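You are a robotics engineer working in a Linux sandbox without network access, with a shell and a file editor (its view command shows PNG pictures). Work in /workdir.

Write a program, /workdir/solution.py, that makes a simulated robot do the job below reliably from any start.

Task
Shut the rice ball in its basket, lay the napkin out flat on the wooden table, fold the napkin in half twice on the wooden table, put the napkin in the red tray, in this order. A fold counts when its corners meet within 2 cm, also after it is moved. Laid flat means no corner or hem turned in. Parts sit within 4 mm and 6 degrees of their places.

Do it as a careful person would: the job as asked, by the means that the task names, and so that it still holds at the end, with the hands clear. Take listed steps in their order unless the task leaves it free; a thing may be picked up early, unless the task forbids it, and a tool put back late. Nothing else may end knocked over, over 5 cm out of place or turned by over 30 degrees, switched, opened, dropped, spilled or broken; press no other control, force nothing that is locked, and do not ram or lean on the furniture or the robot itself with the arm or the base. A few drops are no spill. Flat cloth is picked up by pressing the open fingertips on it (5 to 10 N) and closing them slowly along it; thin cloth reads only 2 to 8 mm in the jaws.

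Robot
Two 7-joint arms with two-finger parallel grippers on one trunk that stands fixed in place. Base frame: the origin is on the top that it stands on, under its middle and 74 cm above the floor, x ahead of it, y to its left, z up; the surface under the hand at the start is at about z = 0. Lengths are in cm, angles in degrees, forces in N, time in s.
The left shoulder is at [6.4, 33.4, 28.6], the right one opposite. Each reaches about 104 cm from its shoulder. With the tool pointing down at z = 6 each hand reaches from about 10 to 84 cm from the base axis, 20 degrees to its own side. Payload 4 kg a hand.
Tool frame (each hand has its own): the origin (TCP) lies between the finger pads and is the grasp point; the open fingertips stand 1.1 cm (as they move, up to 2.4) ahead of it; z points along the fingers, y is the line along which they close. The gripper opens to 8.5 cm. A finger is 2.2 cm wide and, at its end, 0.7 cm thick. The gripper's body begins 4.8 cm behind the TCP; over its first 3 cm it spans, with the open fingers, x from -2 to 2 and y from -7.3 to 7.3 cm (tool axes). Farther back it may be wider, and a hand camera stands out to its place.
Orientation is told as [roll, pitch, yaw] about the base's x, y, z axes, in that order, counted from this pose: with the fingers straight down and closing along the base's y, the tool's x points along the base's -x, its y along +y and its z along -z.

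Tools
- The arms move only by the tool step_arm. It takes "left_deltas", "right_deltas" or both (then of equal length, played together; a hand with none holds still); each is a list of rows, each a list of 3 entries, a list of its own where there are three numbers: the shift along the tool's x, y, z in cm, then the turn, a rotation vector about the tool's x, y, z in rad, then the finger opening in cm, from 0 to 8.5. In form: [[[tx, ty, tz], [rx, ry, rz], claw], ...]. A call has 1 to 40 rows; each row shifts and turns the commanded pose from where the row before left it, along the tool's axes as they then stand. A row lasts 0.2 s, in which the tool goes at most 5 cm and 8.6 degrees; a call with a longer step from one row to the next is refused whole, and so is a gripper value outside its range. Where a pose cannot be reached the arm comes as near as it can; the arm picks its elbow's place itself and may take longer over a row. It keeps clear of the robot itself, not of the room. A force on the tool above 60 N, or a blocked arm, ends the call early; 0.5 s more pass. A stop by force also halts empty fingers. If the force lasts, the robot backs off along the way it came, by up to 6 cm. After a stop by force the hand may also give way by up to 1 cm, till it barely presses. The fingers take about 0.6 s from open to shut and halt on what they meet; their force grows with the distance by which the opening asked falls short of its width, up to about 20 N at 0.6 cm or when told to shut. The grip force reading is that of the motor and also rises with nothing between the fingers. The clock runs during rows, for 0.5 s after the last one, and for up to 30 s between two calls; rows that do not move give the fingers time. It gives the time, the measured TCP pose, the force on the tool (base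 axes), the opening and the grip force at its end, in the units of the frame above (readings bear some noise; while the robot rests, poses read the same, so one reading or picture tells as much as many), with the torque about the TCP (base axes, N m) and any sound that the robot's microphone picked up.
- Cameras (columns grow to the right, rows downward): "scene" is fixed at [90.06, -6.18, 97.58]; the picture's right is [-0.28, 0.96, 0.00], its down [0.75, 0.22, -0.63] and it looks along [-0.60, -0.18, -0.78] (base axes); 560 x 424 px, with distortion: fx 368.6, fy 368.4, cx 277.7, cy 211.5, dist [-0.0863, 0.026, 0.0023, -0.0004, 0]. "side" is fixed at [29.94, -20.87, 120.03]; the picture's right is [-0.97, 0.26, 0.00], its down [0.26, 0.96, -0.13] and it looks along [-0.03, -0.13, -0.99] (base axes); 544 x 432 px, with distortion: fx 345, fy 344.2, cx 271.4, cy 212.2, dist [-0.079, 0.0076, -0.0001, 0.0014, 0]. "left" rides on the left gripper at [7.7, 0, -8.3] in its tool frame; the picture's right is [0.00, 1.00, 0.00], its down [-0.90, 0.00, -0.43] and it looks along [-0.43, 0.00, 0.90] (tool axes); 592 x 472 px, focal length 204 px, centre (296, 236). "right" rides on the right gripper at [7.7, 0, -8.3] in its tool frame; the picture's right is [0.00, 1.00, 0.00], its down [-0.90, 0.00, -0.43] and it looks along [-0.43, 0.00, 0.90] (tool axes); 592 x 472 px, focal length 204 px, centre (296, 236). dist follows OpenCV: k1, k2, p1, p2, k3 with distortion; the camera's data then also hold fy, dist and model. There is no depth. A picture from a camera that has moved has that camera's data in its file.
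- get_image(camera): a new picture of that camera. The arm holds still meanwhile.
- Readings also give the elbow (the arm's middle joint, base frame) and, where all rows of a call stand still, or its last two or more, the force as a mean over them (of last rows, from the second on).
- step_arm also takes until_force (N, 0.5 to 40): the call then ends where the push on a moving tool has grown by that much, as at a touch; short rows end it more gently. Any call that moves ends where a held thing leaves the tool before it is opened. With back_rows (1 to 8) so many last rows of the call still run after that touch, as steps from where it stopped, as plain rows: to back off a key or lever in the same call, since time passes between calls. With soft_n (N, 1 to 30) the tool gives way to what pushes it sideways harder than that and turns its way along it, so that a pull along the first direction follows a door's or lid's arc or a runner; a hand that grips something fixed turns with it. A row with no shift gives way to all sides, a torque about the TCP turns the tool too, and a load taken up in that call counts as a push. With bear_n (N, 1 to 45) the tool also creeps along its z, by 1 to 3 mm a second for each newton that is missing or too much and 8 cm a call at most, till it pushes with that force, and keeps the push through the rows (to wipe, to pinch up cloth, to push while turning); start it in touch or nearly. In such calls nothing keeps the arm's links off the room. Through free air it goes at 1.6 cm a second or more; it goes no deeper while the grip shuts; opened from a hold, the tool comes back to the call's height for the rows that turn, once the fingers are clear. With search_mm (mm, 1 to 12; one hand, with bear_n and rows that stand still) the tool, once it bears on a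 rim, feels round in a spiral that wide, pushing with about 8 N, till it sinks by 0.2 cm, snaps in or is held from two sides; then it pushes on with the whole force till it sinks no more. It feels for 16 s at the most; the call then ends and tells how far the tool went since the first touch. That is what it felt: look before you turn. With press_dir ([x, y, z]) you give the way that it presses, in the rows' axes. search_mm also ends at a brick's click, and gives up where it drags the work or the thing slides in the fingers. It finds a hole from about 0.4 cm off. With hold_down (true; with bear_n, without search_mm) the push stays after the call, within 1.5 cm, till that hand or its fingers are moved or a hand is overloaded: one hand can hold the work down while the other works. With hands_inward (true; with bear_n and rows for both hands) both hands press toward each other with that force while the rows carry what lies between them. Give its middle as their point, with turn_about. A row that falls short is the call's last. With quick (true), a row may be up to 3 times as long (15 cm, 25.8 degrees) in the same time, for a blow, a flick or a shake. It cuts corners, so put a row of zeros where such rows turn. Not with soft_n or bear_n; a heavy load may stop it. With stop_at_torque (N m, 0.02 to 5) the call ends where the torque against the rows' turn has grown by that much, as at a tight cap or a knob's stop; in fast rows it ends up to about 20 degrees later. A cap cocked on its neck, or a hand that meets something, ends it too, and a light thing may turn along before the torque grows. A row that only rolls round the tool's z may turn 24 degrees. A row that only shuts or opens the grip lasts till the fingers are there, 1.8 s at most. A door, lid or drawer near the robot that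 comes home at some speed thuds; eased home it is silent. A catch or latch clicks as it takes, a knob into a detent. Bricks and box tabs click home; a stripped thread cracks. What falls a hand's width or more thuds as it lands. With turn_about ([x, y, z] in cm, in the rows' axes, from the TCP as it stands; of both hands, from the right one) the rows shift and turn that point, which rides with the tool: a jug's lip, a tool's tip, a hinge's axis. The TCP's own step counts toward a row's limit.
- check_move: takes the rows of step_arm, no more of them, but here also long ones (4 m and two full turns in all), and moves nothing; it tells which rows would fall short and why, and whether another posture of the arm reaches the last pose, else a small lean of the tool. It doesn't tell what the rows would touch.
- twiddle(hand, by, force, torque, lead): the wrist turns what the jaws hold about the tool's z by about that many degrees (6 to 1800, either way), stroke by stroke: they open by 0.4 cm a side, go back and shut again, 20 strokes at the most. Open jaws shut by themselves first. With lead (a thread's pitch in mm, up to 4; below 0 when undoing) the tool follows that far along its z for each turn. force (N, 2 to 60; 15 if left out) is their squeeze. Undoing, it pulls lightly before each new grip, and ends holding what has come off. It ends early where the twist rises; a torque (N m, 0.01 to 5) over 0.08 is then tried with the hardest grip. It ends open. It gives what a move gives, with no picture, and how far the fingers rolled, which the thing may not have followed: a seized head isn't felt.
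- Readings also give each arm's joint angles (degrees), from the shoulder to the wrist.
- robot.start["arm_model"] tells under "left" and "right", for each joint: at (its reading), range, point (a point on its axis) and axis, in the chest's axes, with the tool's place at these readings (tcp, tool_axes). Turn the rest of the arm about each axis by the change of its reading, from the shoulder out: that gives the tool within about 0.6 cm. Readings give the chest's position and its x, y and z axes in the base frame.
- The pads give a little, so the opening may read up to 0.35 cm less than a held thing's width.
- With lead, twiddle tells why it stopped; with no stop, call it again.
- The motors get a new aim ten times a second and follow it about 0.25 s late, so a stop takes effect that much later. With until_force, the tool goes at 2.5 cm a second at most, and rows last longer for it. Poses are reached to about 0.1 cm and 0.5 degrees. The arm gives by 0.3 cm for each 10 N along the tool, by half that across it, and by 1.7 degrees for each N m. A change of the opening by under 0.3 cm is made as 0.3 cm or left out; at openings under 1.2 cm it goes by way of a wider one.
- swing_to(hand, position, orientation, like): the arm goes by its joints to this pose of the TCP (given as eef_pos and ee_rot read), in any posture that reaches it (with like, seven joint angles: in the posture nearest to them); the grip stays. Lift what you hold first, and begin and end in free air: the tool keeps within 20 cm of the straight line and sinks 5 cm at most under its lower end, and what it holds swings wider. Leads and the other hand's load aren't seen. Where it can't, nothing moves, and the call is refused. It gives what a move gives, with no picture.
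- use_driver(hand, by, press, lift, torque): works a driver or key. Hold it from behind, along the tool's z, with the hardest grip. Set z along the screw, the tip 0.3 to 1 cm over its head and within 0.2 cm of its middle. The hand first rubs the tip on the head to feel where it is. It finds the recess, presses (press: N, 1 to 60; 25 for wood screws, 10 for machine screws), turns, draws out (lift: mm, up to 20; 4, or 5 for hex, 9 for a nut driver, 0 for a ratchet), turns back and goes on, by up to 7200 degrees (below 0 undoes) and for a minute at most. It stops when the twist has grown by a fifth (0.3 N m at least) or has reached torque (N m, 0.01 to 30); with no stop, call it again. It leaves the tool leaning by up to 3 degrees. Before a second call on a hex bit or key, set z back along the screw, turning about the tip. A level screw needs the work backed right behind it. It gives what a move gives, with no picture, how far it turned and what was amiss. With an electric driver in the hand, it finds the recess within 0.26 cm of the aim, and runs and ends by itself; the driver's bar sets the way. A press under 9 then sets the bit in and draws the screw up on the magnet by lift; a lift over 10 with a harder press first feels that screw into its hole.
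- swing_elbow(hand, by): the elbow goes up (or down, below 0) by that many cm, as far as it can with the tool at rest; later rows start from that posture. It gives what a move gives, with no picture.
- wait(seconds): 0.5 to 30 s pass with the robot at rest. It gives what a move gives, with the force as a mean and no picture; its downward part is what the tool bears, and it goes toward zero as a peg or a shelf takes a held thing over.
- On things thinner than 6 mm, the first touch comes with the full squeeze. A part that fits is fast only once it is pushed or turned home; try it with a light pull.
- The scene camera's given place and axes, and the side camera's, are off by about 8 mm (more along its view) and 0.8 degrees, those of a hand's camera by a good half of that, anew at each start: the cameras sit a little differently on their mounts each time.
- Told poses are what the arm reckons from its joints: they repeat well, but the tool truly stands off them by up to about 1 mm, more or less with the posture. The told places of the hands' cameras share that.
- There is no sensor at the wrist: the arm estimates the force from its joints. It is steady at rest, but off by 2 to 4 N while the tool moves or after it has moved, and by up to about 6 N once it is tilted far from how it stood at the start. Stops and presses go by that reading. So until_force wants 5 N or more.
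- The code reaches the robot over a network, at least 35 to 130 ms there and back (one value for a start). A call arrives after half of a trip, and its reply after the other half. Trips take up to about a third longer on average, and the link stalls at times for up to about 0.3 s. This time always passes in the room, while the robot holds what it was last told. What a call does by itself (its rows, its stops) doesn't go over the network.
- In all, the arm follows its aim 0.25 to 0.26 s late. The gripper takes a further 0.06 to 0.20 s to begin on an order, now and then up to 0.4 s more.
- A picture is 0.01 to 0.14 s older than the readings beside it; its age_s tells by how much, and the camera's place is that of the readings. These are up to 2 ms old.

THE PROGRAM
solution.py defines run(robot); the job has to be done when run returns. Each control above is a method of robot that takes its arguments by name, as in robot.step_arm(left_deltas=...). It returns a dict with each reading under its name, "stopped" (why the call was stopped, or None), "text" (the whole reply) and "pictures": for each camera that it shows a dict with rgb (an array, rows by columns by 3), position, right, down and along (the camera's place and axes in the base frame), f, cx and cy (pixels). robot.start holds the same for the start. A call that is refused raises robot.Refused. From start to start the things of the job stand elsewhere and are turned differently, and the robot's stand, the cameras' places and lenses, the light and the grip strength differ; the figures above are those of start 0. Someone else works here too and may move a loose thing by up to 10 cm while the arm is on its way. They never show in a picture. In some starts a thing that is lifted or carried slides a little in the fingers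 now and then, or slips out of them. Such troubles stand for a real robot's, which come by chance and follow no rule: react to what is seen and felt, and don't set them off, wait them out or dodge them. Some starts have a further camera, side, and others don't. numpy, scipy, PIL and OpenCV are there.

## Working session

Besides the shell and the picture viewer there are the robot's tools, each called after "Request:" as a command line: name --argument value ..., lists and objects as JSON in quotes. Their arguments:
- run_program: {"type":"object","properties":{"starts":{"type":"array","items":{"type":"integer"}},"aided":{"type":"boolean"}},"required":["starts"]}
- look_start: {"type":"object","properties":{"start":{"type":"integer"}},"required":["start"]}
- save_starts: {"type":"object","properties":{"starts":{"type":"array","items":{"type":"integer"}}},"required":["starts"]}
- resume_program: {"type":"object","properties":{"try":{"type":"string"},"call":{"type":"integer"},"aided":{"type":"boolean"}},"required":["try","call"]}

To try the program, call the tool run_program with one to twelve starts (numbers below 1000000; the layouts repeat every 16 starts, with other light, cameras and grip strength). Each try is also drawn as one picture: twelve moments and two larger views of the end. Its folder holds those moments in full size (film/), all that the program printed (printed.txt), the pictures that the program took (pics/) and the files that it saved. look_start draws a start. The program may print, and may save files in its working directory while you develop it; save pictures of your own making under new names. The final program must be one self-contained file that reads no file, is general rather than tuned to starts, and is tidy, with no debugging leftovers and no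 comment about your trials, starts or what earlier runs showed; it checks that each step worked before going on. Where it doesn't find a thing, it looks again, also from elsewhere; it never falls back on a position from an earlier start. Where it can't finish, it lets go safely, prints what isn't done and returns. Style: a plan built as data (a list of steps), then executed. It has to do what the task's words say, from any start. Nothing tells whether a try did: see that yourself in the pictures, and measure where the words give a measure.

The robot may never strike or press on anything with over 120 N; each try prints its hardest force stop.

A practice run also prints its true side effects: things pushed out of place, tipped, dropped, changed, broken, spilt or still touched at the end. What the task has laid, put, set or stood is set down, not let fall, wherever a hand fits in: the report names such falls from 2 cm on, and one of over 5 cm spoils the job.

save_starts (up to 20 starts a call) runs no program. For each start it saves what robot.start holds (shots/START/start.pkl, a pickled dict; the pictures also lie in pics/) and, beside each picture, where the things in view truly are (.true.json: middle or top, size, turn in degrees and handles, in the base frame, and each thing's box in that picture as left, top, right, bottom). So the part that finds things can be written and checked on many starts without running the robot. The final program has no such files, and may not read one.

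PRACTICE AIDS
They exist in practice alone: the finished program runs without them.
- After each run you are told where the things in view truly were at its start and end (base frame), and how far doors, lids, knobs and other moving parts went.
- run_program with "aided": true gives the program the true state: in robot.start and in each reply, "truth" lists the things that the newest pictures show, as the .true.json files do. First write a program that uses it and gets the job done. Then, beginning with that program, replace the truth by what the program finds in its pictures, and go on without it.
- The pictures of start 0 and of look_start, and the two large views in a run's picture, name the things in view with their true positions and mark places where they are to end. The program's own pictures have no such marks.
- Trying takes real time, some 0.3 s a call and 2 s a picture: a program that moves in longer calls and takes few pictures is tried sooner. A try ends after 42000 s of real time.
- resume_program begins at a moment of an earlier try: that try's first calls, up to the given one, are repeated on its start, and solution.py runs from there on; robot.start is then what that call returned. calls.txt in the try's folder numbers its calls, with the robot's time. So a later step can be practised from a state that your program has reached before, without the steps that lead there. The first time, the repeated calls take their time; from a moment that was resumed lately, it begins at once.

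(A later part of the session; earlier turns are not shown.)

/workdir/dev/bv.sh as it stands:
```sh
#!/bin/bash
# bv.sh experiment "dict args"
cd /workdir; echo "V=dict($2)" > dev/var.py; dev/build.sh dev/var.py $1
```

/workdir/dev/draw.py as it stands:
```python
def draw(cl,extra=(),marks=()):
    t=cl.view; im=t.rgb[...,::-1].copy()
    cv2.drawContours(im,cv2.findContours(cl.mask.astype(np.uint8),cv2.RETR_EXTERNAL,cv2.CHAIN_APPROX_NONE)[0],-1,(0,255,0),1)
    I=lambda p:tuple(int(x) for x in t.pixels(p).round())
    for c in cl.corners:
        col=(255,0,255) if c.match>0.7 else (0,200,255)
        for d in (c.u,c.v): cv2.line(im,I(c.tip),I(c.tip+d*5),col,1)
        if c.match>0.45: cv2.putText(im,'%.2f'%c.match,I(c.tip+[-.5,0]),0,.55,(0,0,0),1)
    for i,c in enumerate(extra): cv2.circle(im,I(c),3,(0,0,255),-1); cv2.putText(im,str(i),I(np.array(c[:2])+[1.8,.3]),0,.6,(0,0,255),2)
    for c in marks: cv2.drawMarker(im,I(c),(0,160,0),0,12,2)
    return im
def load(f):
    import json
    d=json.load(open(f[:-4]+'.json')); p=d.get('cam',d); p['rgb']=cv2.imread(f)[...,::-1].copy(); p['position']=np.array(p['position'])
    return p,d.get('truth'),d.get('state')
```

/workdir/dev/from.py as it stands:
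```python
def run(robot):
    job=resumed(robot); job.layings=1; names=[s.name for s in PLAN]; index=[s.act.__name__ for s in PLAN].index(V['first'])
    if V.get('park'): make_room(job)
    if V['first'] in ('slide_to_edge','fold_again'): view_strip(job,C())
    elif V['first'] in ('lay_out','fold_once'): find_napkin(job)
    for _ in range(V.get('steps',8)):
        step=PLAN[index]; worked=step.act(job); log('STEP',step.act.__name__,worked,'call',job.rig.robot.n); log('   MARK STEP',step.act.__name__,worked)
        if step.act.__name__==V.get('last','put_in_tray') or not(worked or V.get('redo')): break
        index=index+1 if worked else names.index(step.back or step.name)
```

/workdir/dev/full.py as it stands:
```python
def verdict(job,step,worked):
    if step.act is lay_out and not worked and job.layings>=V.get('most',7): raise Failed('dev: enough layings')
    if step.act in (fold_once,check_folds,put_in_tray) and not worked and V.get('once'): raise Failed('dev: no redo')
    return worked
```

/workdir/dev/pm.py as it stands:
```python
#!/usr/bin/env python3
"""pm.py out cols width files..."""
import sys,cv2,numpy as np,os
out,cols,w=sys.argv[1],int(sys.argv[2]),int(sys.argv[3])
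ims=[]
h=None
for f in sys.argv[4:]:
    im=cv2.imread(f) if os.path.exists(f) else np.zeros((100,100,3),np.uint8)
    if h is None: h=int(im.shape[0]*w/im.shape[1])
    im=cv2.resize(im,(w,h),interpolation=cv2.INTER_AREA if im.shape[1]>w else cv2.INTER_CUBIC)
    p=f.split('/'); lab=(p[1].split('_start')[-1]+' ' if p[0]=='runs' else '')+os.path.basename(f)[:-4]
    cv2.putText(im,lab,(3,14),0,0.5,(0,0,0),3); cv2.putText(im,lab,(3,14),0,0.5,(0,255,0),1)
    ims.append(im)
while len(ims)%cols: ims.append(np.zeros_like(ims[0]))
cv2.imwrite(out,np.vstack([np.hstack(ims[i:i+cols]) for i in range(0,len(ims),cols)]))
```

```bash
cd /workdir && cat src/80_* dev/mock.py
```

```text
# ---------------------------------------------------------------- folding the napkin and putting it away

FOLD_LINE = -7.0         # the y at which the folded napkin is to lie
STRIP = NAPKIN + 0.4     # the length of the outline after the first fold
OVERHANG = 2.6           # how far that strip stands out over the table's edge to be taken
EDGE_ROOM = 1.5          # how far beyond that edge the middle of the fingertips is then
HOLD = 2.3               # how far in from the strip's side they reach
STACK_DEPTH = 2.4        # how far inside its tip a corner of the folded napkin is taken

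# The second fold: the share of the way gone, the fingertips' height, the hands' roll, and their slant.
TURN_OVER = ((0.02, 2.8, 15.0, 60.0), (0.16, 7.3, 45.0, 63.0), (0.33, 10.0, 70.0, 66.0), (0.5, 10.5, 92.0, 66.0),
             (0.67, 9.7, 115.0, 66.0), (0.85, 6.5, 145.0, 58.0), (0.97, 2.6, 170.0, 47.0), (1.0, 1.1, 180.0, 44.0))


def measures(cloth, lengths, widths):
    """Whether the outline is a quadrangle with its sides along x and along y within these ranges."""
    if cloth is None:
        return False
    rear, front = cloth.ends()
    along, across = np.linalg.norm(front - rear, axis=1), [dist(*rear), dist(*front)]
    log('   SIDES', along, np.array(across), 'fill %.3f' % (cloth.area / np.mean(along) / np.mean(across))); mismatch('')  #DEV
    return (lengths[0] < min(along) and max(along) < lengths[1] and widths[0] < min(across) and max(across) < widths[1]
            and 0.93 < cloth.area / np.mean(along) / np.mean(across) < 1.07)


def pinch_middle_line(job, axis, hung):
    """Pinches up both ends of the line that is to be the crease; tells whether both pinches sit on it."""
    rig, grips = job.rig, {}
    ends = Weave(job.cloth).middle_line(axis, 2.0)
    line = heading(ends[1] - ends[0])
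    for hand, end in zip(HANDS, ends):
        later = [hung + (-SIDE[hand] * NAPKIN / 2, gone) for gone in (0.0, -NAPKIN * 0.7)]
        grips[hand] = rig.reachable(hand, end, 0.0, rig.pick_yaw(hand, end, line, -line, later))
    if not hover(rig, grips, FINE.opening):
        return False
    for hand in HANDS:
        at = rig.pose(hand)
        offset = crease_offset(rig.picture(hand), at, 0.0)
        log('   HOVER', hand, offset)  #DEV
        grips[hand] = at.shifted(offset).at_height(grips[hand].p[2])
    pinch(rig, grips, FINE)
    errors = [np.linalg.norm(crease_offset(rig.picture(h), rig.pose(h), 1.6)) for h in HANDS]
    log('   ERR', np.array(errors) * 10)  #DEV
    if max(errors) < 0.4 and all(EMPTY < rig.gap(h) < 0.6 for h in HANDS):
        return True
    rig.fingers(HANDS, [3.0])
    rig.rise(HANDS, 4.0)
    aside = toward(line - 90.0)
    stroke(rig, {h: g.tips[:2] + 12.0 * aside for h, g in grips.items()}, 3.0 * aside)
    return False


def fold_once(job):
    """Lifts the napkin by a middle line, so that the halves hang together, and lays it down to the right.

    The blue corner and the white one curl up most: that line is taken which leaves them face down in the end.
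    """
    rig, run = job.rig, 24.0
    axis = int(np.prod(Weave(job.cloth).extent()[1]) < 0)
    hung = np.array([job.work_place[0], FOLD_LINE - NAPKIN / 4 + 1.0 + run])
    log('   MARK axis', axis)  #DEV
    for _ in range(4):
        if pinch_middle_line(job, axis, hung):
            break
        cloth = job.view_cloth(job.cloth.middle, 46.0, 26.0)
        if cloth is None or cloth.area < 0.9 * NAPKIN ** 2 or len(Weave(cloth).marks) < 70:
            return False
    else:
        return False
    pair, height = Pair(rig), (NAPKIN - FINE.opening) / 2 + 2.4
    pair.hang(pair.middle, height, pair.line, pair.width + 0.3)
    pair.sweep([pair.poses(pair.middle + (hung - pair.middle) * share, height, pair.line * (1 - share))
                for share in np.linspace(0.2, 1.0, 5)], 3.0)
    for hand in HANDS:
        rig.raise_elbow(hand)
    rig.wait(1.0)
    pair.lay(-1, run, 0.4, speed=2.2)
    rig.fingers(HANDS, [1.5])
    rig.sweep({h: [rig.pose(h).shifted((0.0, -ahead), up) for ahead, up in ((1.5, 1.5), (3.0, 5.0), (3.0, 12.0))]
               for h in HANDS}, 2.5, gap=2.5)
    stack('strip')  #DEV
    return measures(view_strip(job, np.array([hung[0], FOLD_LINE])), (33.5, 36.2), (16.0, 18.4))


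def view_strip(job, centre):
    """Looks at the once folded napkin, and measures the table's edge beside it."""
    cloth = job.view_cloth(centre, 32.0, 25.0, 0.2, yaw=270.0)
    if cloth:
        beside = np.r_[cloth.outline[:, 1].min() - np.arange(1.5, 6.0, 0.2), cloth.outline[:, 1].max() + np.arange(1.5, 6.0, 0.2)]
        job.table = job.table._replace(front=front_edge(cloth.view.picture, job.table, beside))
        log('   MARK edge', job.table.front - TRUTH.get('wooden table', {}).get('top', [0])[0] - 39.85)  #DEV
    return cloth


def strip_sides(cloth):
    """By hand, the rear end of each long side of the strip and its front end, even if that overhangs."""
    sides = {}
    for hand, rear, front in zip(HANDS, *cloth.ends()):
        along, aside = ((cloth.outline - rear) @ way for way in (unit(front - rear), left_of(unit(front - rear))))
        near_front = (abs(aside) < 2.0) & (abs(along - dist(rear, front) + 2.5) < 1.5)
        way = unit(np.median(cloth.outline[near_front], axis=0) - rear) if near_front.any() else unit(front - rear)
        sides[hand] = rear, rear + way * STRIP
    return sides


def slide_to_edge(job):
    """Strokes the strip along its crease, till its front end stands out over the table's edge."""
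    for _ in range(4):
        if not measures(job.cloth, (30.5, 36.2), (16.0, 18.6)):
            return False
        (_, hem_front), (rear, front) = strip_sides(job.cloth).values()
        way, shift = unit(front - rear), job.table.front + OVERHANG - (hem_front[0] + front[0]) / 2
        log('   MARK shift', float(shift), hem_front, front)  #DEV
        if abs(front[0] - hem_front[0]) > 2.0:
            return False
        if abs(shift) < 0.35:
            return True
        inside = 1.2 * left_of(way)
        stroke(job.rig, {"left": rear + 8.0 * way + inside, "right": front - 7.0 * way + inside}, np.array([shift, 0.0]))
        view_strip(job, np.array([job.table.front + OVERHANG - STRIP / 2, job.cloth.middle[1]]))
    return False


def flank_pose(rig, hand, xy, height, way, roll, slant):
    """Fingertips at xy, slanting in from the hand's side of a strip that runs along way, and rolled about themselves.

    They point a little toward the strip's middle, which keeps the knuckles off the table's edge.
    """
    arm, side = rig.arms[hand], SIDE[hand]
    for back in np.arange(12.0 * np.cos(np.radians(roll)), 40.0, 2.0):
        turned = heading(way) - side * back
        at = pose(xy, height, turned - side * roll, toward(turned - side * 90.0) * slant)
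        at = at._replace(p=at.p - at.axes[:, 2] * SHUT_TIP)
        if dist(arm.elbow(at)[0], arm.shoulder) > 26.0:
            break
    return at


def fold_again(job):
    """Takes both overhanging corners of the strip by their faces and turns them over onto the rear corners."""
    rig, sides = job.rig, strip_sides(job.cloth)
    way = unit(sum(front - rear for rear, front in sides.values()))
    out = {h: SIDE[h] * left_of(way) for h in HANDS}
    take, give = {}, {}
    for hand, (rear, front) in sides.items():
        beyond = front[0] - job.table.front - EDGE_ROOM
        take[hand] = front - way * beyond - out[hand] * HOLD
        give[hand] = rear + way * (beyond - 0.2) - out[hand] * (HOLD - 0.2)

    def beside(hand, ahead, aside, height):
        return flank_pose(rig, hand, take[hand] + way * ahead + out[hand] * aside, height, way, 0.0, 60.0)

    stack('slid'); log('   MARK abs', own())  #DEV
    there = (rig.travel_all({h: beside(h, 1.0, 4.0, 9.0) for h in HANDS}, gap=5.2) and
             rig.sweep({h: [beside(h, 1.0, 4.0, -1.0), beside(h, 0.0, 2.5, -1.0), beside(h, 0.0, -1.0, -1.0)] for h in HANDS},
                       2.0, until_force=10.0))
    log('   SHOT in', there); rig.picture('left'); rig.picture('right')  #DEV
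    if there:
        rig.fingers(HANDS, [*np.linspace(4.5, 1.0, 6), 0.0, 0.0], {h: np.r_[way * 0.2 + out[h], 1.1] for h in HANDS})
    log('   PINCH', [rig.gap(h) for h in HANDS]); log('   MARK abs', own()); rel(rig, 'held'); log('   SHOT held'); rig.picture('left'); rig.picture('right')  #DEV
    held = there and holding(rig, HANDS)
    for share, height, roll, slant in TURN_OVER if held else ():
        rig.sweep({h: [flank_pose(rig, h, take[h] + (give[h] - take[h]) * share, height, way, roll, slant)] for h in HANDS}, 2.0)
        log('   EL', [round(rig.state[h + '_elbow'][1]) for h in HANDS], [rig.gap(h) for h in HANDS])  #DEV
        for hand in HANDS:
            rig.raise_elbow(hand, 3.0 if hand == "left" else 10.0)
    stack('down'); rel(rig, 'down')  #DEV
    rig.sweep({h: [rig.pose(h).shifted(z=0.5)] for h in HANDS}, 0.3, gap=2.0)
    rig.sweep({h: [rig.pose(h).shifted(out[h] * aside, up) for aside, up in ((3.8, 0.0), (5.0, 3.0), (5.0, 10.0))] for h in HANDS}, 1.5)
    stack('free'); log('   MARK abs', own())  #DEV
    if not held:
        view_strip(job, job.cloth.middle)
        return False
    job.places["napkin"] = np.mean(list(give.values()), axis=0) + way * NAPKIN / 4
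    return True


def check_folds(job):
    """Whether the napkin lies on the table as a neat square of a quarter of its size."""
    for _ in range(2):
        spot = job.places["napkin"]
        if job.view_cloth(spot, 30.0, 22.0, 0.3) is None or dist(job.cloth.middle, spot) < 3.0:
            break
    return measures(job.cloth, (16.0, 18.8), (16.0, 18.8))


def squeeze_stack(job, hand, drawn):
    """Squeezes all layers at the front corner on the hand's side, which also brings their tips together.

    With drawn, the hand gives way along the front edge as it closes, so that the other corner stays in place.
    """
    rig, (left, right) = job.rig, job.cloth.ends()[1]
    back = left_of(unit(left - right))
    tip, along = (left, unit(right - left)) if hand == "left" else (right, unit(left - right))
    inward = unit(back + along)
    grip = tip_pose(tip + inward * STACK_DEPTH, 0.0, heading(inward))
    cloth = hover(rig, {hand: grip}, STACK.opening, 10.0) and job.cloth_below(hand, 0.3)
    near = cloth.outline[np.linalg.norm(cloth.outline - tip, axis=1) < 5.0] - tip if cloth else []
    if len(near) < 40:
        return False
    offset = sum(way * np.percentile(near @ way, 12) for way in (back, along))
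    log('   MARK corner', hand, offset)  #DEV
    return pinch(rig, {hand: grip.shifted(offset)}, STACK, {hand: along * drawn * (STACK_DEPTH + FINGER_WIDTH / 2) / 2 ** 0.5})


def bring_tray(job):
    beside = (job.table.front - 17.0, job.cloth.outline[:, 1].max() + TRAY / 2 + 4.5)
    return slide_tray(job, Tray(np.array(beside), 0.0), 1.5)


def put_in_tray(job):
    """Lifts the folded napkin by its two front corners and lays it into the tray."""
    rig = job.rig
    if not check_folds(job):
        return False
    held = squeeze_stack(job, "right", True)
    at = rig.pose("right")
    if not (held and rig.go("right", tip_pose(at.tips, 0.6, at.yaw, 20.0 * toward(at.yaw - 45.0)), speed=1.5)
            and squeeze_stack(job, "left", True)):
        let_go(rig, HANDS)
        return False
    stack('pinched')  #DEV
    way, here, run, top = toward(job.tray.turn), between_hands(rig), 21.0, 16.5
    start = job.tray.middle + way * (NAPKIN / 4 - 1.7 - run)
    carry(rig, [(here, 2.5), (here - way * 4.0, 5.0)], 2.0)
    carry(rig, [(here - way * 9.0, 13.0), (here - way * 11.0, top + 1.5), (start, top + 1.5)], 3.0)
    rig.wait(1.0)
    stack('hung'); log('   MARK held', [rig.gap(h) for h in HANDS])  #DEV
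    path = ((2.0, top), (5.5, top - 3.2), ((run + 3.5) / 2, top / 2), (run - 1.5, 3.0), (run, TRAY_FLOOR + 0.4))
    carry(rig, [(start + way * gone, height) for gone, height in path], 2.2)
    stack('laid')  #DEV
    let_go(rig, HANDS)
    job.rest("right")
    cloth = job.view_cloth(job.tray.middle, 30.0, 22.0, TRAY_FLOOR + 0.3, "left", beside_tray=False)
    stack('tray')  #DEV
    return measures(cloth, (15.5, 19.2), (15.5, 19.2)) and job.tray.covers(cloth.outline).all()


def clear_tray(job):
    """Takes the napkin back to the table, if an attempt that failed has left it on the tray."""
    rig = job.rig
    if job.layings == 0:
        return True
    job.rest("right")
    cloth = job.view_cloth(job.tray.middle - (0.0, 8.0), 44.0, 28.0, 0.5, "left", beside_tray=False)
    job.cloth = None
    if cloth is None or not job.tray.covers(cloth.outline, 1.0).any():
        return True
    off_rim = job.tray.covers(cloth.view.grid, -4.0) | ~job.tray.covers(cloth.view.grid, 4.0)
    spot = cloth.view.grid.reshape(-1, 2)[(cloth.depth * off_rim).argmax()]
    floor = TRAY_FLOOR if job.tray.covers(spot) else 0.0
    grip = {"left": rig.reachable("left", spot, floor + 0.4, rig.free_yaw("left", spot))}
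    if hover(rig, grip, DEEP.opening, 6.0) and pinch(rig, grip, DEEP):
        path = ((spot, 34.0), (job.work_place + (0.0, 8.0), 34.0), (job.work_place - (0.0, 12.0), 2.0))
        rig.go("left", *[tip_pose(place, height, grip["left"].yaw) for place, height in path], speed=3.0)
        job.places["napkin"] = job.work_place
    let_go(rig, ["left"])
    return False
"""Kinematic stand-in that only exercises code paths: mock.py start"""
import pickle,sys,json,os,copy,numpy as np,cv2
from scipy.spatial.transform import Rotation as R
n=int(sys.argv[1]); src=open('/workdir/solution.py').read()
st=pickle.load(open('/workdir/shots/%d/start.pkl'%n,'rb'))
things={t['name']:t for f in ('scene','left','right') for t in json.load(open('/workdir/shots/%d/pics/000_%s.true.json'%(n,f)))['things']}
os.makedirs('/tmp/mock',exist_ok=True); os.chdir('/tmp/mock'); os.system('rm -f /tmp/mock/*')
G={}; exec(compile(src,'solution.py','exec'),G)
D=np.diag([-1.,1,-1])
class Robot:
    class Refused(Exception): pass
    def __init__(s):
        s.s={k:v for k,v in st.items() if k!='pictures'}; s.start=dict(st,truth=list(things.values())); s.c=np.array(things['napkin']['centre'][:2]) if not os.environ.get("FLAT") else np.array([35.,-2.]); s.a=0.; s.n=0
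        s.arms={h:G['Arm'](st,h) for h in ('left','right')}
    def out(s):
        s.s['time_s']+=0.5; nap=things['napkin']; c,si=np.cos(s.a),np.sin(s.a)
        nap['own_corners']=[[*(s.c+17.5*np.array([c*a-si*b,si*a+c*b])).round(1).tolist(),0.1] for a,b in ((1,1),(-1,1),(-1,-1),(1,-1))]; nap['centre']=[*s.c,0]; nap['lies_open']=1.0 if s.s['time_s']>150 else 0.5
        return dict(copy.deepcopy(s.s),stopped=None,text='',truth=list(things.values()),pictures={})
    def put(s,h,p,M):
        s.s[h+'_eef_pos']=list(map(float,p)); s.s[h+'_ee_rot']=R.from_matrix(M@D).as_euler('xyz',degrees=True).tolist()
        a=s.arms[h]; b=a.bearing(p-M[:,2]*31); yaw=np.degrees(np.arctan2(-M[1,0],-M[0,0])); j=(yaw-b)%360-180
        if abs(j)>172: print('WRIST STOP',h,np.round(p),round(yaw),'call',s.n)
        if np.linalg.norm(p-M[:,2]*31-a.shoulder)<24.5: print('TOO NEAR',h,np.round(p),'call',s.n)
        s.s[h+'_joint angles']=[0]*6+[j*a.axes[0,2]]; s.s[h+'_elbow']=[*(a.base+0.3*((p-M[:,2]*31)[:2]-a.base)),60]
    def get(s,h): return np.array(s.s[h+'_eef_pos']),R.from_euler('xyz',s.s[h+'_ee_rot'],degrees=True).as_matrix()@D
    def step_arm(s,left_deltas=None,right_deltas=None,**o):
        s.n+=1; json.dumps([left_deltas,right_deltas,o])
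        if left_deltas and right_deltas: assert len(left_deltas)==len(right_deltas)
        for h,rows in (('left',left_deltas),('right',right_deltas)):
            if not rows: continue
            assert 1<=len(rows)<=40; p,M=s.get(h)
            for t,r,g in rows:
                assert np.linalg.norm(t)<=5 and np.linalg.norm(r)<=np.radians(8.6) and 0<=g<=8.5,(t,r,g)
                p=p+M@t; M=M@R.from_rotvec(r).as_matrix(); s.put(h,p,M)
                if h=='right' and g==0 and p[2]>40: s.c=np.array([things['wooden table']['top'][0]+19,-4])
            s.s[h+'_finger_gap']=max(g,0.2)
        if 'bear_n' in o: assert 1<=o['bear_n']<=45
        s.s['time_s']+=0.2*len(left_deltas or right_deltas); return s.out()
    def swing_to(s,hand,position,orientation,like=None):
        s.n+=1; print('swing',hand,'call',s.n); s.put(hand,np.array(position),R.from_euler('xyz',orientation,degrees=True).as_matrix()@D); s.s['time_s']+=6; return s.out()
    def swing_elbow(s,hand,by): s.n+=1; return s.out()
    def wait(s,seconds): s.n+=1; assert seconds>=.5; return s.out()
    def get_image(s,camera):
        s.n+=1; pic=dict(st['pictures'][camera])
        if camera in ('left','right'):
            p,M=s.get(camera); A=np.array([[0,1,0],[-.9026,0,-.4305],[-.4305,0,.9026]])@M.T; c=p+M@[7.7,0,-8.3]
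            v,u=np.mgrid[0:472,0:592]; d=np.stack([(u-296)/204,(v-236)/204,np.ones(u.shape)],-1)@A; P=c+d*(-c[2]/np.minimum(d[...,2:],-1e-3))
            q=(P[...,:2]-s.c+17.5)/1.75; ins=(abs(P[...,:2]-s.c)<getattr(s,"half",(17.5,17.5))).all(-1); k=(q//1%2).sum(-1).astype(int)
            im=np.where(ins[...,None],np.array([[235,232,225],[185,185,200],[70,95,175]])[k],[215,175,125]).astype(np.uint8)
            pic.update(rgb=cv2.GaussianBlur(im,(0,0),.7),position=c,right=A[0],down=A[1],along=A[2])
        return dict(s.out(),pictures={camera:pic})
r=Robot(); tb=things['wooden table']['top']; TR=[G['Tray'](np.array(things['red tray']['centre'][:2]),G['wrap'](things['red tray']['yaw'],90))]
P=lambda k:np.array(things[k]['centre'][:2])
G['find_table']=lambda p:G['Table'](tb[0]+39,tb[1]+69.5); G['mount_error']=lambda *a:np.zeros(3)
G['find_tray']=lambda p,t,c,h:TR[0]
G['find_basket']=lambda *a:P('rice basket')
G['find_ball']=lambda p,t,c,h,foot=.5:P('sticky rice ball' if foot==.5 else 'rice basket')
G['find_lid']=lambda p,t,c,h,foot=.5:P('woven lid' if foot==.5 else 'rice basket')
_step=r.step_arm; HELD=[0]
def step(left_deltas=None,right_deltas=None,**o):
    g0=r.s['left_finger_gap']; out=_step(left_deltas,right_deltas,**o); p=r.s['right_eef_pos']; q=r.s['left_eef_pos']
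    if right_deltas:
        g=right_deltas[-1][2]; r.s['right_grasp_force']=9 if g<5.1 else 0
        if g==0 and np.hypot(*(p[:2]-P('woven lid')))<1: HELD[0]=1
        if g>0: HELD[0]=0
        if HELD[0]: r.s['right_finger_gap']=2.16
        if 'until_force' in o and np.hypot(*(p[:2]-P('rice basket')))<1: p[2]=11.2 if HELD[0] else 9.6; return dict(r.out(),stopped='touch')
    if left_deltas and abs(q[2]-3.4)<.01 and not right_deltas and left_deltas[-1][2]==0:
        y=G['Rig'](type('S',(),dict(start=dict(st,**r.s)))).pose('left').yaw-180; TR[0]=G['Tray'](np.array(q[:2])+G['toward'](y+90)*12.3,G['wrap'](y,90))
    return r.out()
r.step_arm=step
G['run'](r); print('done',r.s['time_s'],r.n)
```

```bash
cd /workdir && dev/bv.sh dev/full.py "" && cat dev/build.sh && timeout 500 python3 dev/mock.py 3 2>&1 | tail -20; grep -E "STEP|FAILED" /tmp/mock/log.txt | head -30
```

```text
#!/bin/bash
# build.sh [experiment files]: src parts + dev hooks + experiment
cd /workdir; cat src/*.py dev/hooks.py dev/draw.py dev/mnt.py "$@" > solution.py; python3 -m py_compile solution.py && python3 -m pyflakes solution.py 2>/dev/null | head
swing left call 9
swing left call 97
swing left call 121
swing left call 126
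swing left call 165
swing left call 170
swing right call 186
swing left call 211
Not done (dev: enough layings): lay the napkin out flat; fold the napkin in half; slide the napkin's end over the table's edge; fold the napkin in half again; check both folds; bring the tray; put the napkin in the tray; slide the tray back.
done 657.1 314
STEP look_about True t=20 call 11
STEP put_ball_in_basket True t=57 call 34
STEP shut_basket True t=84 call 49
STEP clear_tray True t=84 call 49
STEP make_room True t=101 call 59
STEP lay_out True t=201 call 104
STEP fold_once False t=240 call 124
STEP lay_out True t=296 call 148
STEP fold_once False t=335 call 168
STEP lay_out True t=399 call 194
STEP fold_once False t=438 call 214
STEP lay_out False t=488 call 236
STEP lay_out False t=537 call 258
STEP lay_out False t=585 call 280
STEP lay_out False t=634 call 302
FAILED dev: enough layings
```

```bash
cd /workdir && dev/bv.sh dev/from.py "first='slide_to_edge',park=1" && cat dev/st.sh dev/shots.sh dev/last.sh dev/sum.sh; ls runs | tail -8
```

```text
#!/bin/bash
cd /workdir; for d in $(ls -d runs/* | tail -${1:-1}); do echo "== ${d#runs/}"; grep -hE "^   (ST|MARK|PINCH|MISS|ERR)|!!|REFUSED" $d/log.txt | grep -v "mean force" | sed -E 's/^ +//; s/^ST //; s/ bias.*//; s/^(#[0-9]+).*!!/\1/' | cut -c1-175; grep -A30 Traceback $d/printed.txt | tail -4; done
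#!/bin/bash
# shots.sh out cols width : the pictures that follow SHOT lines in the last try
cd /workdir; d=$(ls -d runs/* | tail -1); python3 dev/pm.py $1 $2 $3 $(grep -A1 SHOT $d/log.txt | grep -E '^#[0-9]+ pic' | tr -d '#' | while read n x c; do printf "$d/p%03d_$c.png " $n; done)
#!/bin/bash
# last.sh n regex : matching lines of the last n tries
cd /workdir; for d in $(ls -d runs/* | tail -$1); do echo -n "${d#runs/}: "; grep -E "$2" $d/log.txt | sed -E 's/^ +//; s/array//g' | cut -c1-${3:-110} | tr '\n' '|'; echo; done
#!/bin/bash
# sum.sh run pattern
for d in $(ls -d /workdir/runs/$1_start* | sort -V); do echo -n "${d##*start}: "; grep -E "$2" $d/log.txt | sed -E 's/^ +//; s/array//g' | cut -c1-${3:-70} | tr '\n' '|'; echo; done
059_start140
060_start140
061_start140
062_start140
063_start140
064_start135
065_start135
066_start135
```

Request:
resume_program --try "058_start135" --call 206 --aided true

```text
start 135: the program ran to its end; ended at 574 s after 98 calls; force stops 0; side effects: rice tray was pushed out of place; picture: runs/067_start135/film.png
truly, at the start (base frame, cm): rice basket middle [46.9, -50.3, 4.0], turned -159.0 degrees; sticky rice ball middle [43.5, -64.8, 3.2], turned -84.0 degrees; woven lid middle [37.5, -82.7, 3.6], turned 156.0 degrees; napkin middle [11.8, -75.6, 1.5], its own corners [[15.7, -74.7, 0.1], [19.6, -83.1, 0.9], [7.6, -87.1, 0.1], [5.1, -62.4, 0.1]], 31% lying open; wooden table top [16.5, -22.5, 0.0], turned -90.0 degrees; rice tray top [33.0, 5.8, 0.4], turned 71.0 degrees; red tray middle [33.0, 5.8, 1.0], turned 71.0 degrees; rice board middle [44.2, -73.2, 0.5], turned 76.0 degrees
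truly, at the end (base frame, cm): rice basket middle [47.0, -50.3, 4.0], turned -159.0 degrees; woven lid middle [47.0, -50.3, 7.6], turned 156.0 degrees; napkin middle [40.3, 19.9, 0.9], its own corners [[32.1, 28.8, 0.5], [31.5, 28.3, 0.5], [33.5, 29.2, 1.2], [33.6, 29.3, 1.2]], 25% lying open; wooden table top [16.5, -22.5, 0.0], turned -90.0 degrees; rice tray top [39.5, 21.3, 0.4], turned 90.0 degrees; red tray middle [39.5, 21.3, 1.0], turned 90.0 degrees; rice board middle [44.2, -73.2, 0.5], turned 76.0 degrees
```

```bash
cd /workdir && dev/st.sh; grep -E "SIDES|EL " runs/067_start135/log.txt; dev/shots.sh v/a.png 2 592; ls runs/067_start135/*.png | tail -22 | xargs -n1 basename | tr '\n' ' '
```

```text
== 067_start135
MARK edge 0.00
MISS  [0.4,0.8,34.8,34.9,35.6,35.7] top 1.10 open 0.51
MARK shift 4.76 [54.5,4.0] [53.9,-13.8]
MARK edge 0.00
MISS  [0.4,0.8,34.5,34.6,35.3,35.4] top 1.10 open 0.50
MARK shift 0.38 [58.8,4.6] [58.3,-13.4]
MARK edge 0.00
MISS  [0.4,0.7,34.6,34.7,35.2,35.3] top 1.00 open 0.50
MARK shift -0.16 [59.3,4.5] [58.9,-13.4]
MARK STEP slide_to_edge True
slid 35.3/35.3 (-17.4 -0.7|0.1) (-17.3 -0.2|0.1) (17.9 0.2|-0.5) (17.3 0.2|-0.2) o0.50 t1.0
MARK abs [[23.3,3.3,0.1],[23.4,3.7,0.1],[58.6,4.2,-0.5],[58.0,4.2,-0.2]]
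PINCH [0.18,0.18]
MARK abs [[23.3,3.3,0.1],[23.4,3.7,0.1],[58.8,3.8,1.5],[58.1,4.0,1.7]]
MARK rel held l c2 [-0.4,0.1,-2.3] l c3 [0.3,-0.1,-2.5]
#41 left hand out of reach,approached as far as the arm can: row 1
#43 left hand out of reach,approached as far as the arm can: row 1
#45 left hand out of reach,approached as far as the arm can: row 1
#46 right hand out of reach,approached as far as the arm can: row 1
#48 left hand out of reach,approached as far as the arm can: row 1
#50 left hand out of reach,approached as far as the arm can: row 1
#51 right hand out of reach,approached as far as the arm can: row 1
down 3.9/2.8 (-0.8 0.1|0.1) (-0.7 0.6|0.1) (0.7 -0.1|2.8) (2.0 -0.2|2.8) o0.26 t2.8
MARK rel down l c0 [-2.2,-1.8,-0.3] l c1 [-2.2,-2.1,-0.7] l c2 [-0.7,0.0,-2.4] l c3 [0.6,-0.1,-2.5]
free 1.7/1.2 (-0.1 0.2|0.1) (-0.0 0.3|0.1) (0.1 -0.5|0.7) (1.1 -0.2|1.2) o0.26 t2.0
MARK abs [[23.5,4.4,0.1],[23.6,4.6,0.1],[23.7,3.8,0.7],[24.7,4.1,1.2]]
MARK STEP fold_again True
MISS  [0.2,0.9,1.0,1.2,1.6,1.7] top 2.00 open 0.26
MARK STEP check_folds True
MARK STEP bring_tray True
MISS  [0.2,0.9,1.0,1.2,1.6,1.7] top 2.00 open 0.26
MARK corner right [0.3,0.0]
PINCH [0.33]
MARK corner left [0.7,-0.4]
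PINCH [0.37]
pinched 1.4/1.3 (-0.6 0.1|0.1) (-0.5 0.2|0.1) (0.5 -0.5|0.6) (0.7 -0.1|0.6) o0.18 t5.5
hung 3.1/1.4 (0.4 -0.4|6.3) (0.3 -0.8|5.6) (-0.4 0.4|8.1) (-0.3 0.6|8.3) o0.10 t22.8
MARK held [0.37,0.33]
laid 2.7/2.6 (-0.8 -0.2|0.5) (-1.6 -0.6|0.5) (0.8 0.2|1.1) (0.9 0.2|1.1) o0.18 t5.7
tray 2.4/2.3 (-0.7 -0.2|0.5) (-1.3 -0.7|0.5) (0.7 0.2|1.2) (0.8 0.3|1.2) o0.25 t3.2
MISS  [0.1,0.8,1.6,1.7,2.3,2.4] top 3.20 open 0.25
MARK STEP put_in_tray False
   SIDES [34.8,35.4] [17.6,17.3] fill 1.040
   SIDES [32.6,33.1] [17.4,17.7] fill 1.028
   SIDES [32.1,32.5] [17.5,17.7] fill 1.026
   EL [33,-39] [0.18,0.18]
   EL [37,-43] [0.18,0.18]
   EL [41,-48] [0.18,0.18]
   EL [42,-52] [0.18,0.18]
   EL [38,-53] [0.18,0.18]
   EL [33,-53] [0.18,0.18]
   EL [26,-41] [0.22,0.18]
   EL [23,-40] [0.22,0.22]
   SIDES [17.2,17.4] [17.1,18.2] fill 1.057
   SIDES [17.2,17.4] [17.2,18.1] fill 1.053
   SIDES [16.9,19.3] [18.0,17.2] fill 1.098
p014_right.png p021_right.png p028_right.png p034_left.png p035_right.png p037_left.png p038_right.png p057_right.png p060_left.png p068_left.png p072_right.png p074_right.png p082_left.png p098_left.png v01.png v02.png v03.png v04.png v05.png v06.png v07.png v08.png 
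```

View /workdir/runs/067_start135/film.png

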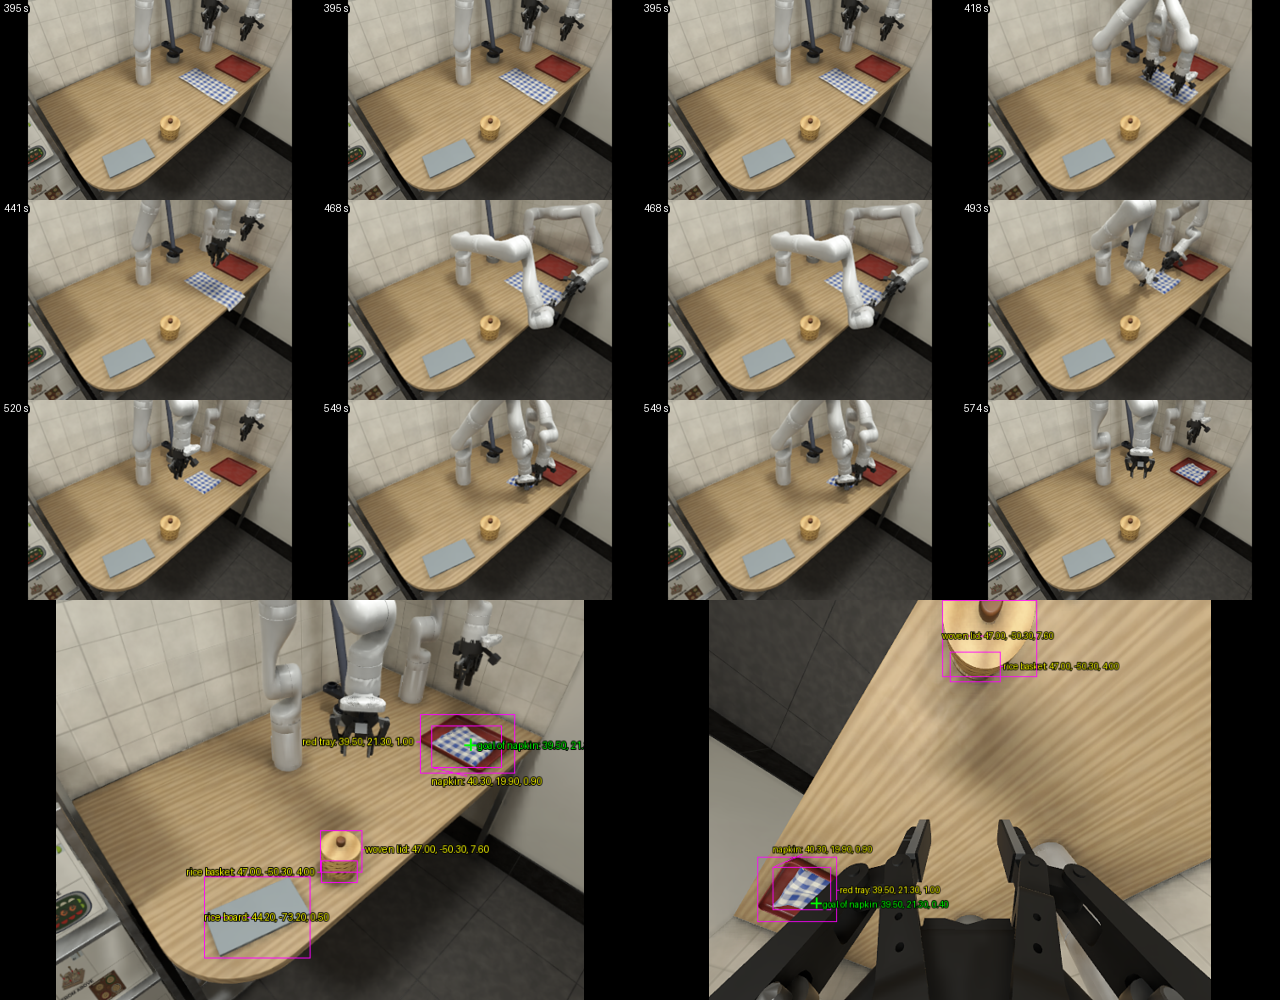

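```bash
cd /workdir && cat dev/pm.py dev/crop.py; d=runs/067_start135; python3 dev/pm.py v/b.png 3 450 $d/v04.png $d/v05.png $d/v08.png $d/p074_right.png $d/p082_left.png $d/p098_left.png; sed -n '/MARK corner right/,$p' $d/log.txt | cut -c1-200
```

```text
#!/usr/bin/env python3
"""pm.py out cols width files..."""
import sys,cv2,numpy as np,os
out,cols,w=sys.argv[1],int(sys.argv[2]),int(sys.argv[3])
ims=[]
h=None
for f in sys.argv[4:]:
    im=cv2.imread(f) if os.path.exists(f) else np.zeros((100,100,3),np.uint8)
    if h is None: h=int(im.shape[0]*w/im.shape[1])
    im=cv2.resize(im,(w,h),interpolation=cv2.INTER_AREA if im.shape[1]>w else cv2.INTER_CUBIC)
    p=f.split('/'); lab=(p[1].split('_start')[-1]+' ' if p[0]=='runs' else '')+os.path.basename(f)[:-4]
    cv2.putText(im,lab,(3,14),0,0.5,(0,0,0),3); cv2.putText(im,lab,(3,14),0,0.5,(0,255,0),1)
    ims.append(im)
while len(ims)%cols: ims.append(np.zeros_like(ims[0]))
cv2.imwrite(out,np.vstack([np.hstack(ims[i:i+cols]) for i in range(0,len(ims),cols)]))
"""crop.py out cols tile  run:start:pic[:half[:dx:dy | cN]] ... : top views with the outline"""
exec(open('/workdir/dev/off.py').read())
out,cols,w=sys.argv[1],int(sys.argv[2]),int(sys.argv[3]); tiles=[]
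for a in sys.argv[4:]:
    a=a.split(':'); d='runs/%s_start%s'%(a[0],a[1])
    for l,pic,cal in events(d):
        if pic and int(pic[0].split('/p')[-1][:3])==int(a[2]): break
    p,T,st=picture_of(pic,cal); half=float(a[3]) if len(a)>3 else 22.; oc=np.array(T['napkin']['own_corners'])
    c=oc[int(a[4][1:])][:2] if len(a)>4 else np.array(T['napkin']['centre'][:2])
    if half<12: im=TopView(p,c,half,.2,half*2/w).rgb[...,::-1].copy(); [cv2.circle(im,tuple(int(x) for x in ((o[:2]-c+half)/half/2*w)[::-1]),3,(0,0,255),-1) for o in oc]
    else: im=draw(cloth_of(p,T,half,centre=c,tray=False,least=12.),oc)
    im=cv2.resize(im,(w,w),interpolation=cv2.INTER_AREA); cv2.putText(im,':'.join(a[1:3]),(3,14),0,.5,(0,0,0),3); cv2.putText(im,':'.join(a[1:3]),(3,14),0,.5,(0,255,0),1); tiles.append(im)
while len(tiles)%cols: tiles.append(0*tiles[0])
cv2.imwrite(out,np.vstack([np.hstack(tiles[i:i+cols]) for i in range(0,len(tiles),cols)]))
   MARK corner right [0.3,0.0]
#75 t=530.2 step_ R [38.9,-12.5,1.7] [0,0,133] g8.25/0 F[1,-1,0] el[27,-18,62] j7=-68 
#76 t=531.9 step_ R [38.9,-12.4,1.2] [0,0,133] g8.32/3 F[1,0,6] el[28,-17,61] j7=-68 
#77 t=535.5 step_ R [39.0,-10.0,2.4] [0,0,133] g0.33/36 F[1,-3,5] el[26,-16,61] j7=-71 
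#78 t=536.3 step_ R [39.0,-10.0,2.4] [0,0,133] g0.33/38 F[0,-4,8] el[26,-16,61] j7=-71 
#79 t=537.5 step_ R [38.9,-9.9,2.6] [0,0,133] g0.33/39 F[0,0,0] el[26,-16,62] j7=-71 
   PINCH [0.33] bias [-0.1]
   NAP pinched [[23.3,4.0,0.1],[23.5,4.2,0.1],[24.1,3.6,0.8],[24.6,3.9,0.9]] 0.22 top 4.10
#80 t=539.1 step_ R [38.9,-10.8,3.3] [-15,-14,135] g0.33/39 F[-1,0,-2] el[33,-33,61] j7=-45 
#81 t=541.5 step_ L [39.0,2.2,12.4] [0,0,-137] g8.25/0 F[1,0,0] el[18,14,64] j7=-70 
#82 pic left
   NAP v07 [[23.7,3.8,0.1],[23.8,4.0,0.1],[24.6,3.2,0.8],[25.0,3.6,1.0]] 0.22 top 5.40
   MARK corner left [0.7,-0.4]
#83 t=543.7 step_ L [39.7,1.8,1.7] [0,0,-137] g8.25/0 F[0,1,0] el[23,9,58] j7=-65 
#84 t=545.3 step_ L [39.8,1.7,1.2] [0,0,-137] g8.29/2 F[0,0,5] el[24,9,58] j7=-65 
#85 t=549.5 step_ L [39.8,-0.6,2.4] [0,0,-137] g0.37/39 F[1,5,7] el[23,8,58] j7=-68 
#86 t=550.3 step_ L [39.8,-0.6,2.4] [0,0,-137] g0.37/39 F[1,4,5] el[23,8,58] j7=-68 
#87 t=551.5 step_ L [39.6,-0.8,2.6] [0,0,-137] g0.37/38 F[1,1,0] el[22,8,58] j7=-68 
   PINCH [0.37] bias [0.0]
   NAP pinched [[26.7,4.0,0.1],[26.8,4.1,0.1],[27.8,3.4,0.6],[28.0,3.7,0.6]] 0.18 top 5.50
   ST pinched 1.4/1.3 (-0.6 0.1|0.1) (-0.5 0.2|0.1) (0.5 -0.5|0.6) (0.7 -0.1|0.6) o0.18 t5.5
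#88 t=553.3 step_ L [35.6,-0.8,7.5] [0,0,-137] g0.37/39 F[0,0,0] el[18,10,62] j7=-73 R [34.9,-10.8,7.8] [-15,-14,135] g0.33/39 F[1,0,0] el[27,-33,65] j7=-48 
#89 t=557.1 step_ L [26.0,25.7,20.4] [0,0,-137] g0.37/39 F[1,0,0] el[4,38,70] j7=-72 R [25.3,15.7,20.7] [-15,-14,135] g0.33/39 F[0,0,-1] el[18,-20,67] j7=-115 
#90 t=558.7 wait 
   ST hung 3.1/1.4 (0.4 -0.4|6.3) (0.3 -0.8|5.6) (-0.4 0.4|8.1) (-0.3 0.6|8.3) o0.10 t22.8
   MARK held [0.37,0.33]
#91 t=562.4 step_ L [47.0,25.7,3.2] [0,0,-137] g0.37/39 F[0,1,1] el[30,19,60] j7=-20 R [46.2,15.7,3.5] [-15,-14,135] g0.33/39 F[0,0,-1] el[35,-16,53] j7=-96 
   ST laid 2.7/2.6 (-0.8 -0.2|0.5) (-1.6 -0.6|0.5) (0.8 0.2|1.1) (0.9 0.2|1.1) o0.18 t5.7
#92 t=564.2 step_ L [47.0,25.7,3.3] [0,0,-137] g5.00/0 F[0,1,1] el[30,19,60] j7=-20 R [46.3,15.7,3.5] [-15,-14,135] g5.00/0 F[0,0,-1] el[36,-16,53] j7=-96 
#93 t=565.8 step_ L [47.0,25.6,12.3] [0,0,-137] g5.00/0 F[0,1,0] el[24,20,64] j7=-28 R [46.3,15.7,12.5] [-15,-14,135] g5.00/0 F[0,-1,-2] el[32,-18,58] j7=-96 
#94 t=569.3 step_ R [37.0,-36.0,23.9] [0,0,133] g5.00/0 F[1,1,-1] el[10,-35,70] j7=-44 
#95 t=570.2 step_ R [37.0,-36.0,23.9] [0,0,133] g5.00/0 F[1,0,-1] el[10,-35,70] j7=-44 
#96 t=572.8 swing L [32.3,21.0,21.3] [0,3,-180] g5.00/0 F[0,1,1] el[8,33,71] j7=-26 
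#97 t=573.8 step_ L [32.4,21.1,21.3] [0,3,-180] g5.00/0 F[0,2,1] el[8,33,71] j7=-26 
#98 pic left
   NAP v08 [[32.1,28.8,0.5],[31.5,28.3,0.5],[33.5,29.2,1.2],[33.6,29.3,1.2]] 0.25 top 3.20
   ST tray 2.4/2.3 (-0.7 -0.2|0.5) (-1.3 -0.7|0.5) (0.7 0.2|1.2) (0.8 0.3|1.2) o0.25 t3.2
   SIDES [16.9,19.3] [18.0,17.2] fill 1.098
   MISS  [0.1,0.8,1.6,1.7,2.3,2.4] top 3.20 open 0.25
STEP put_in_tray False call 98
   MARK STEP put_in_tray False
```

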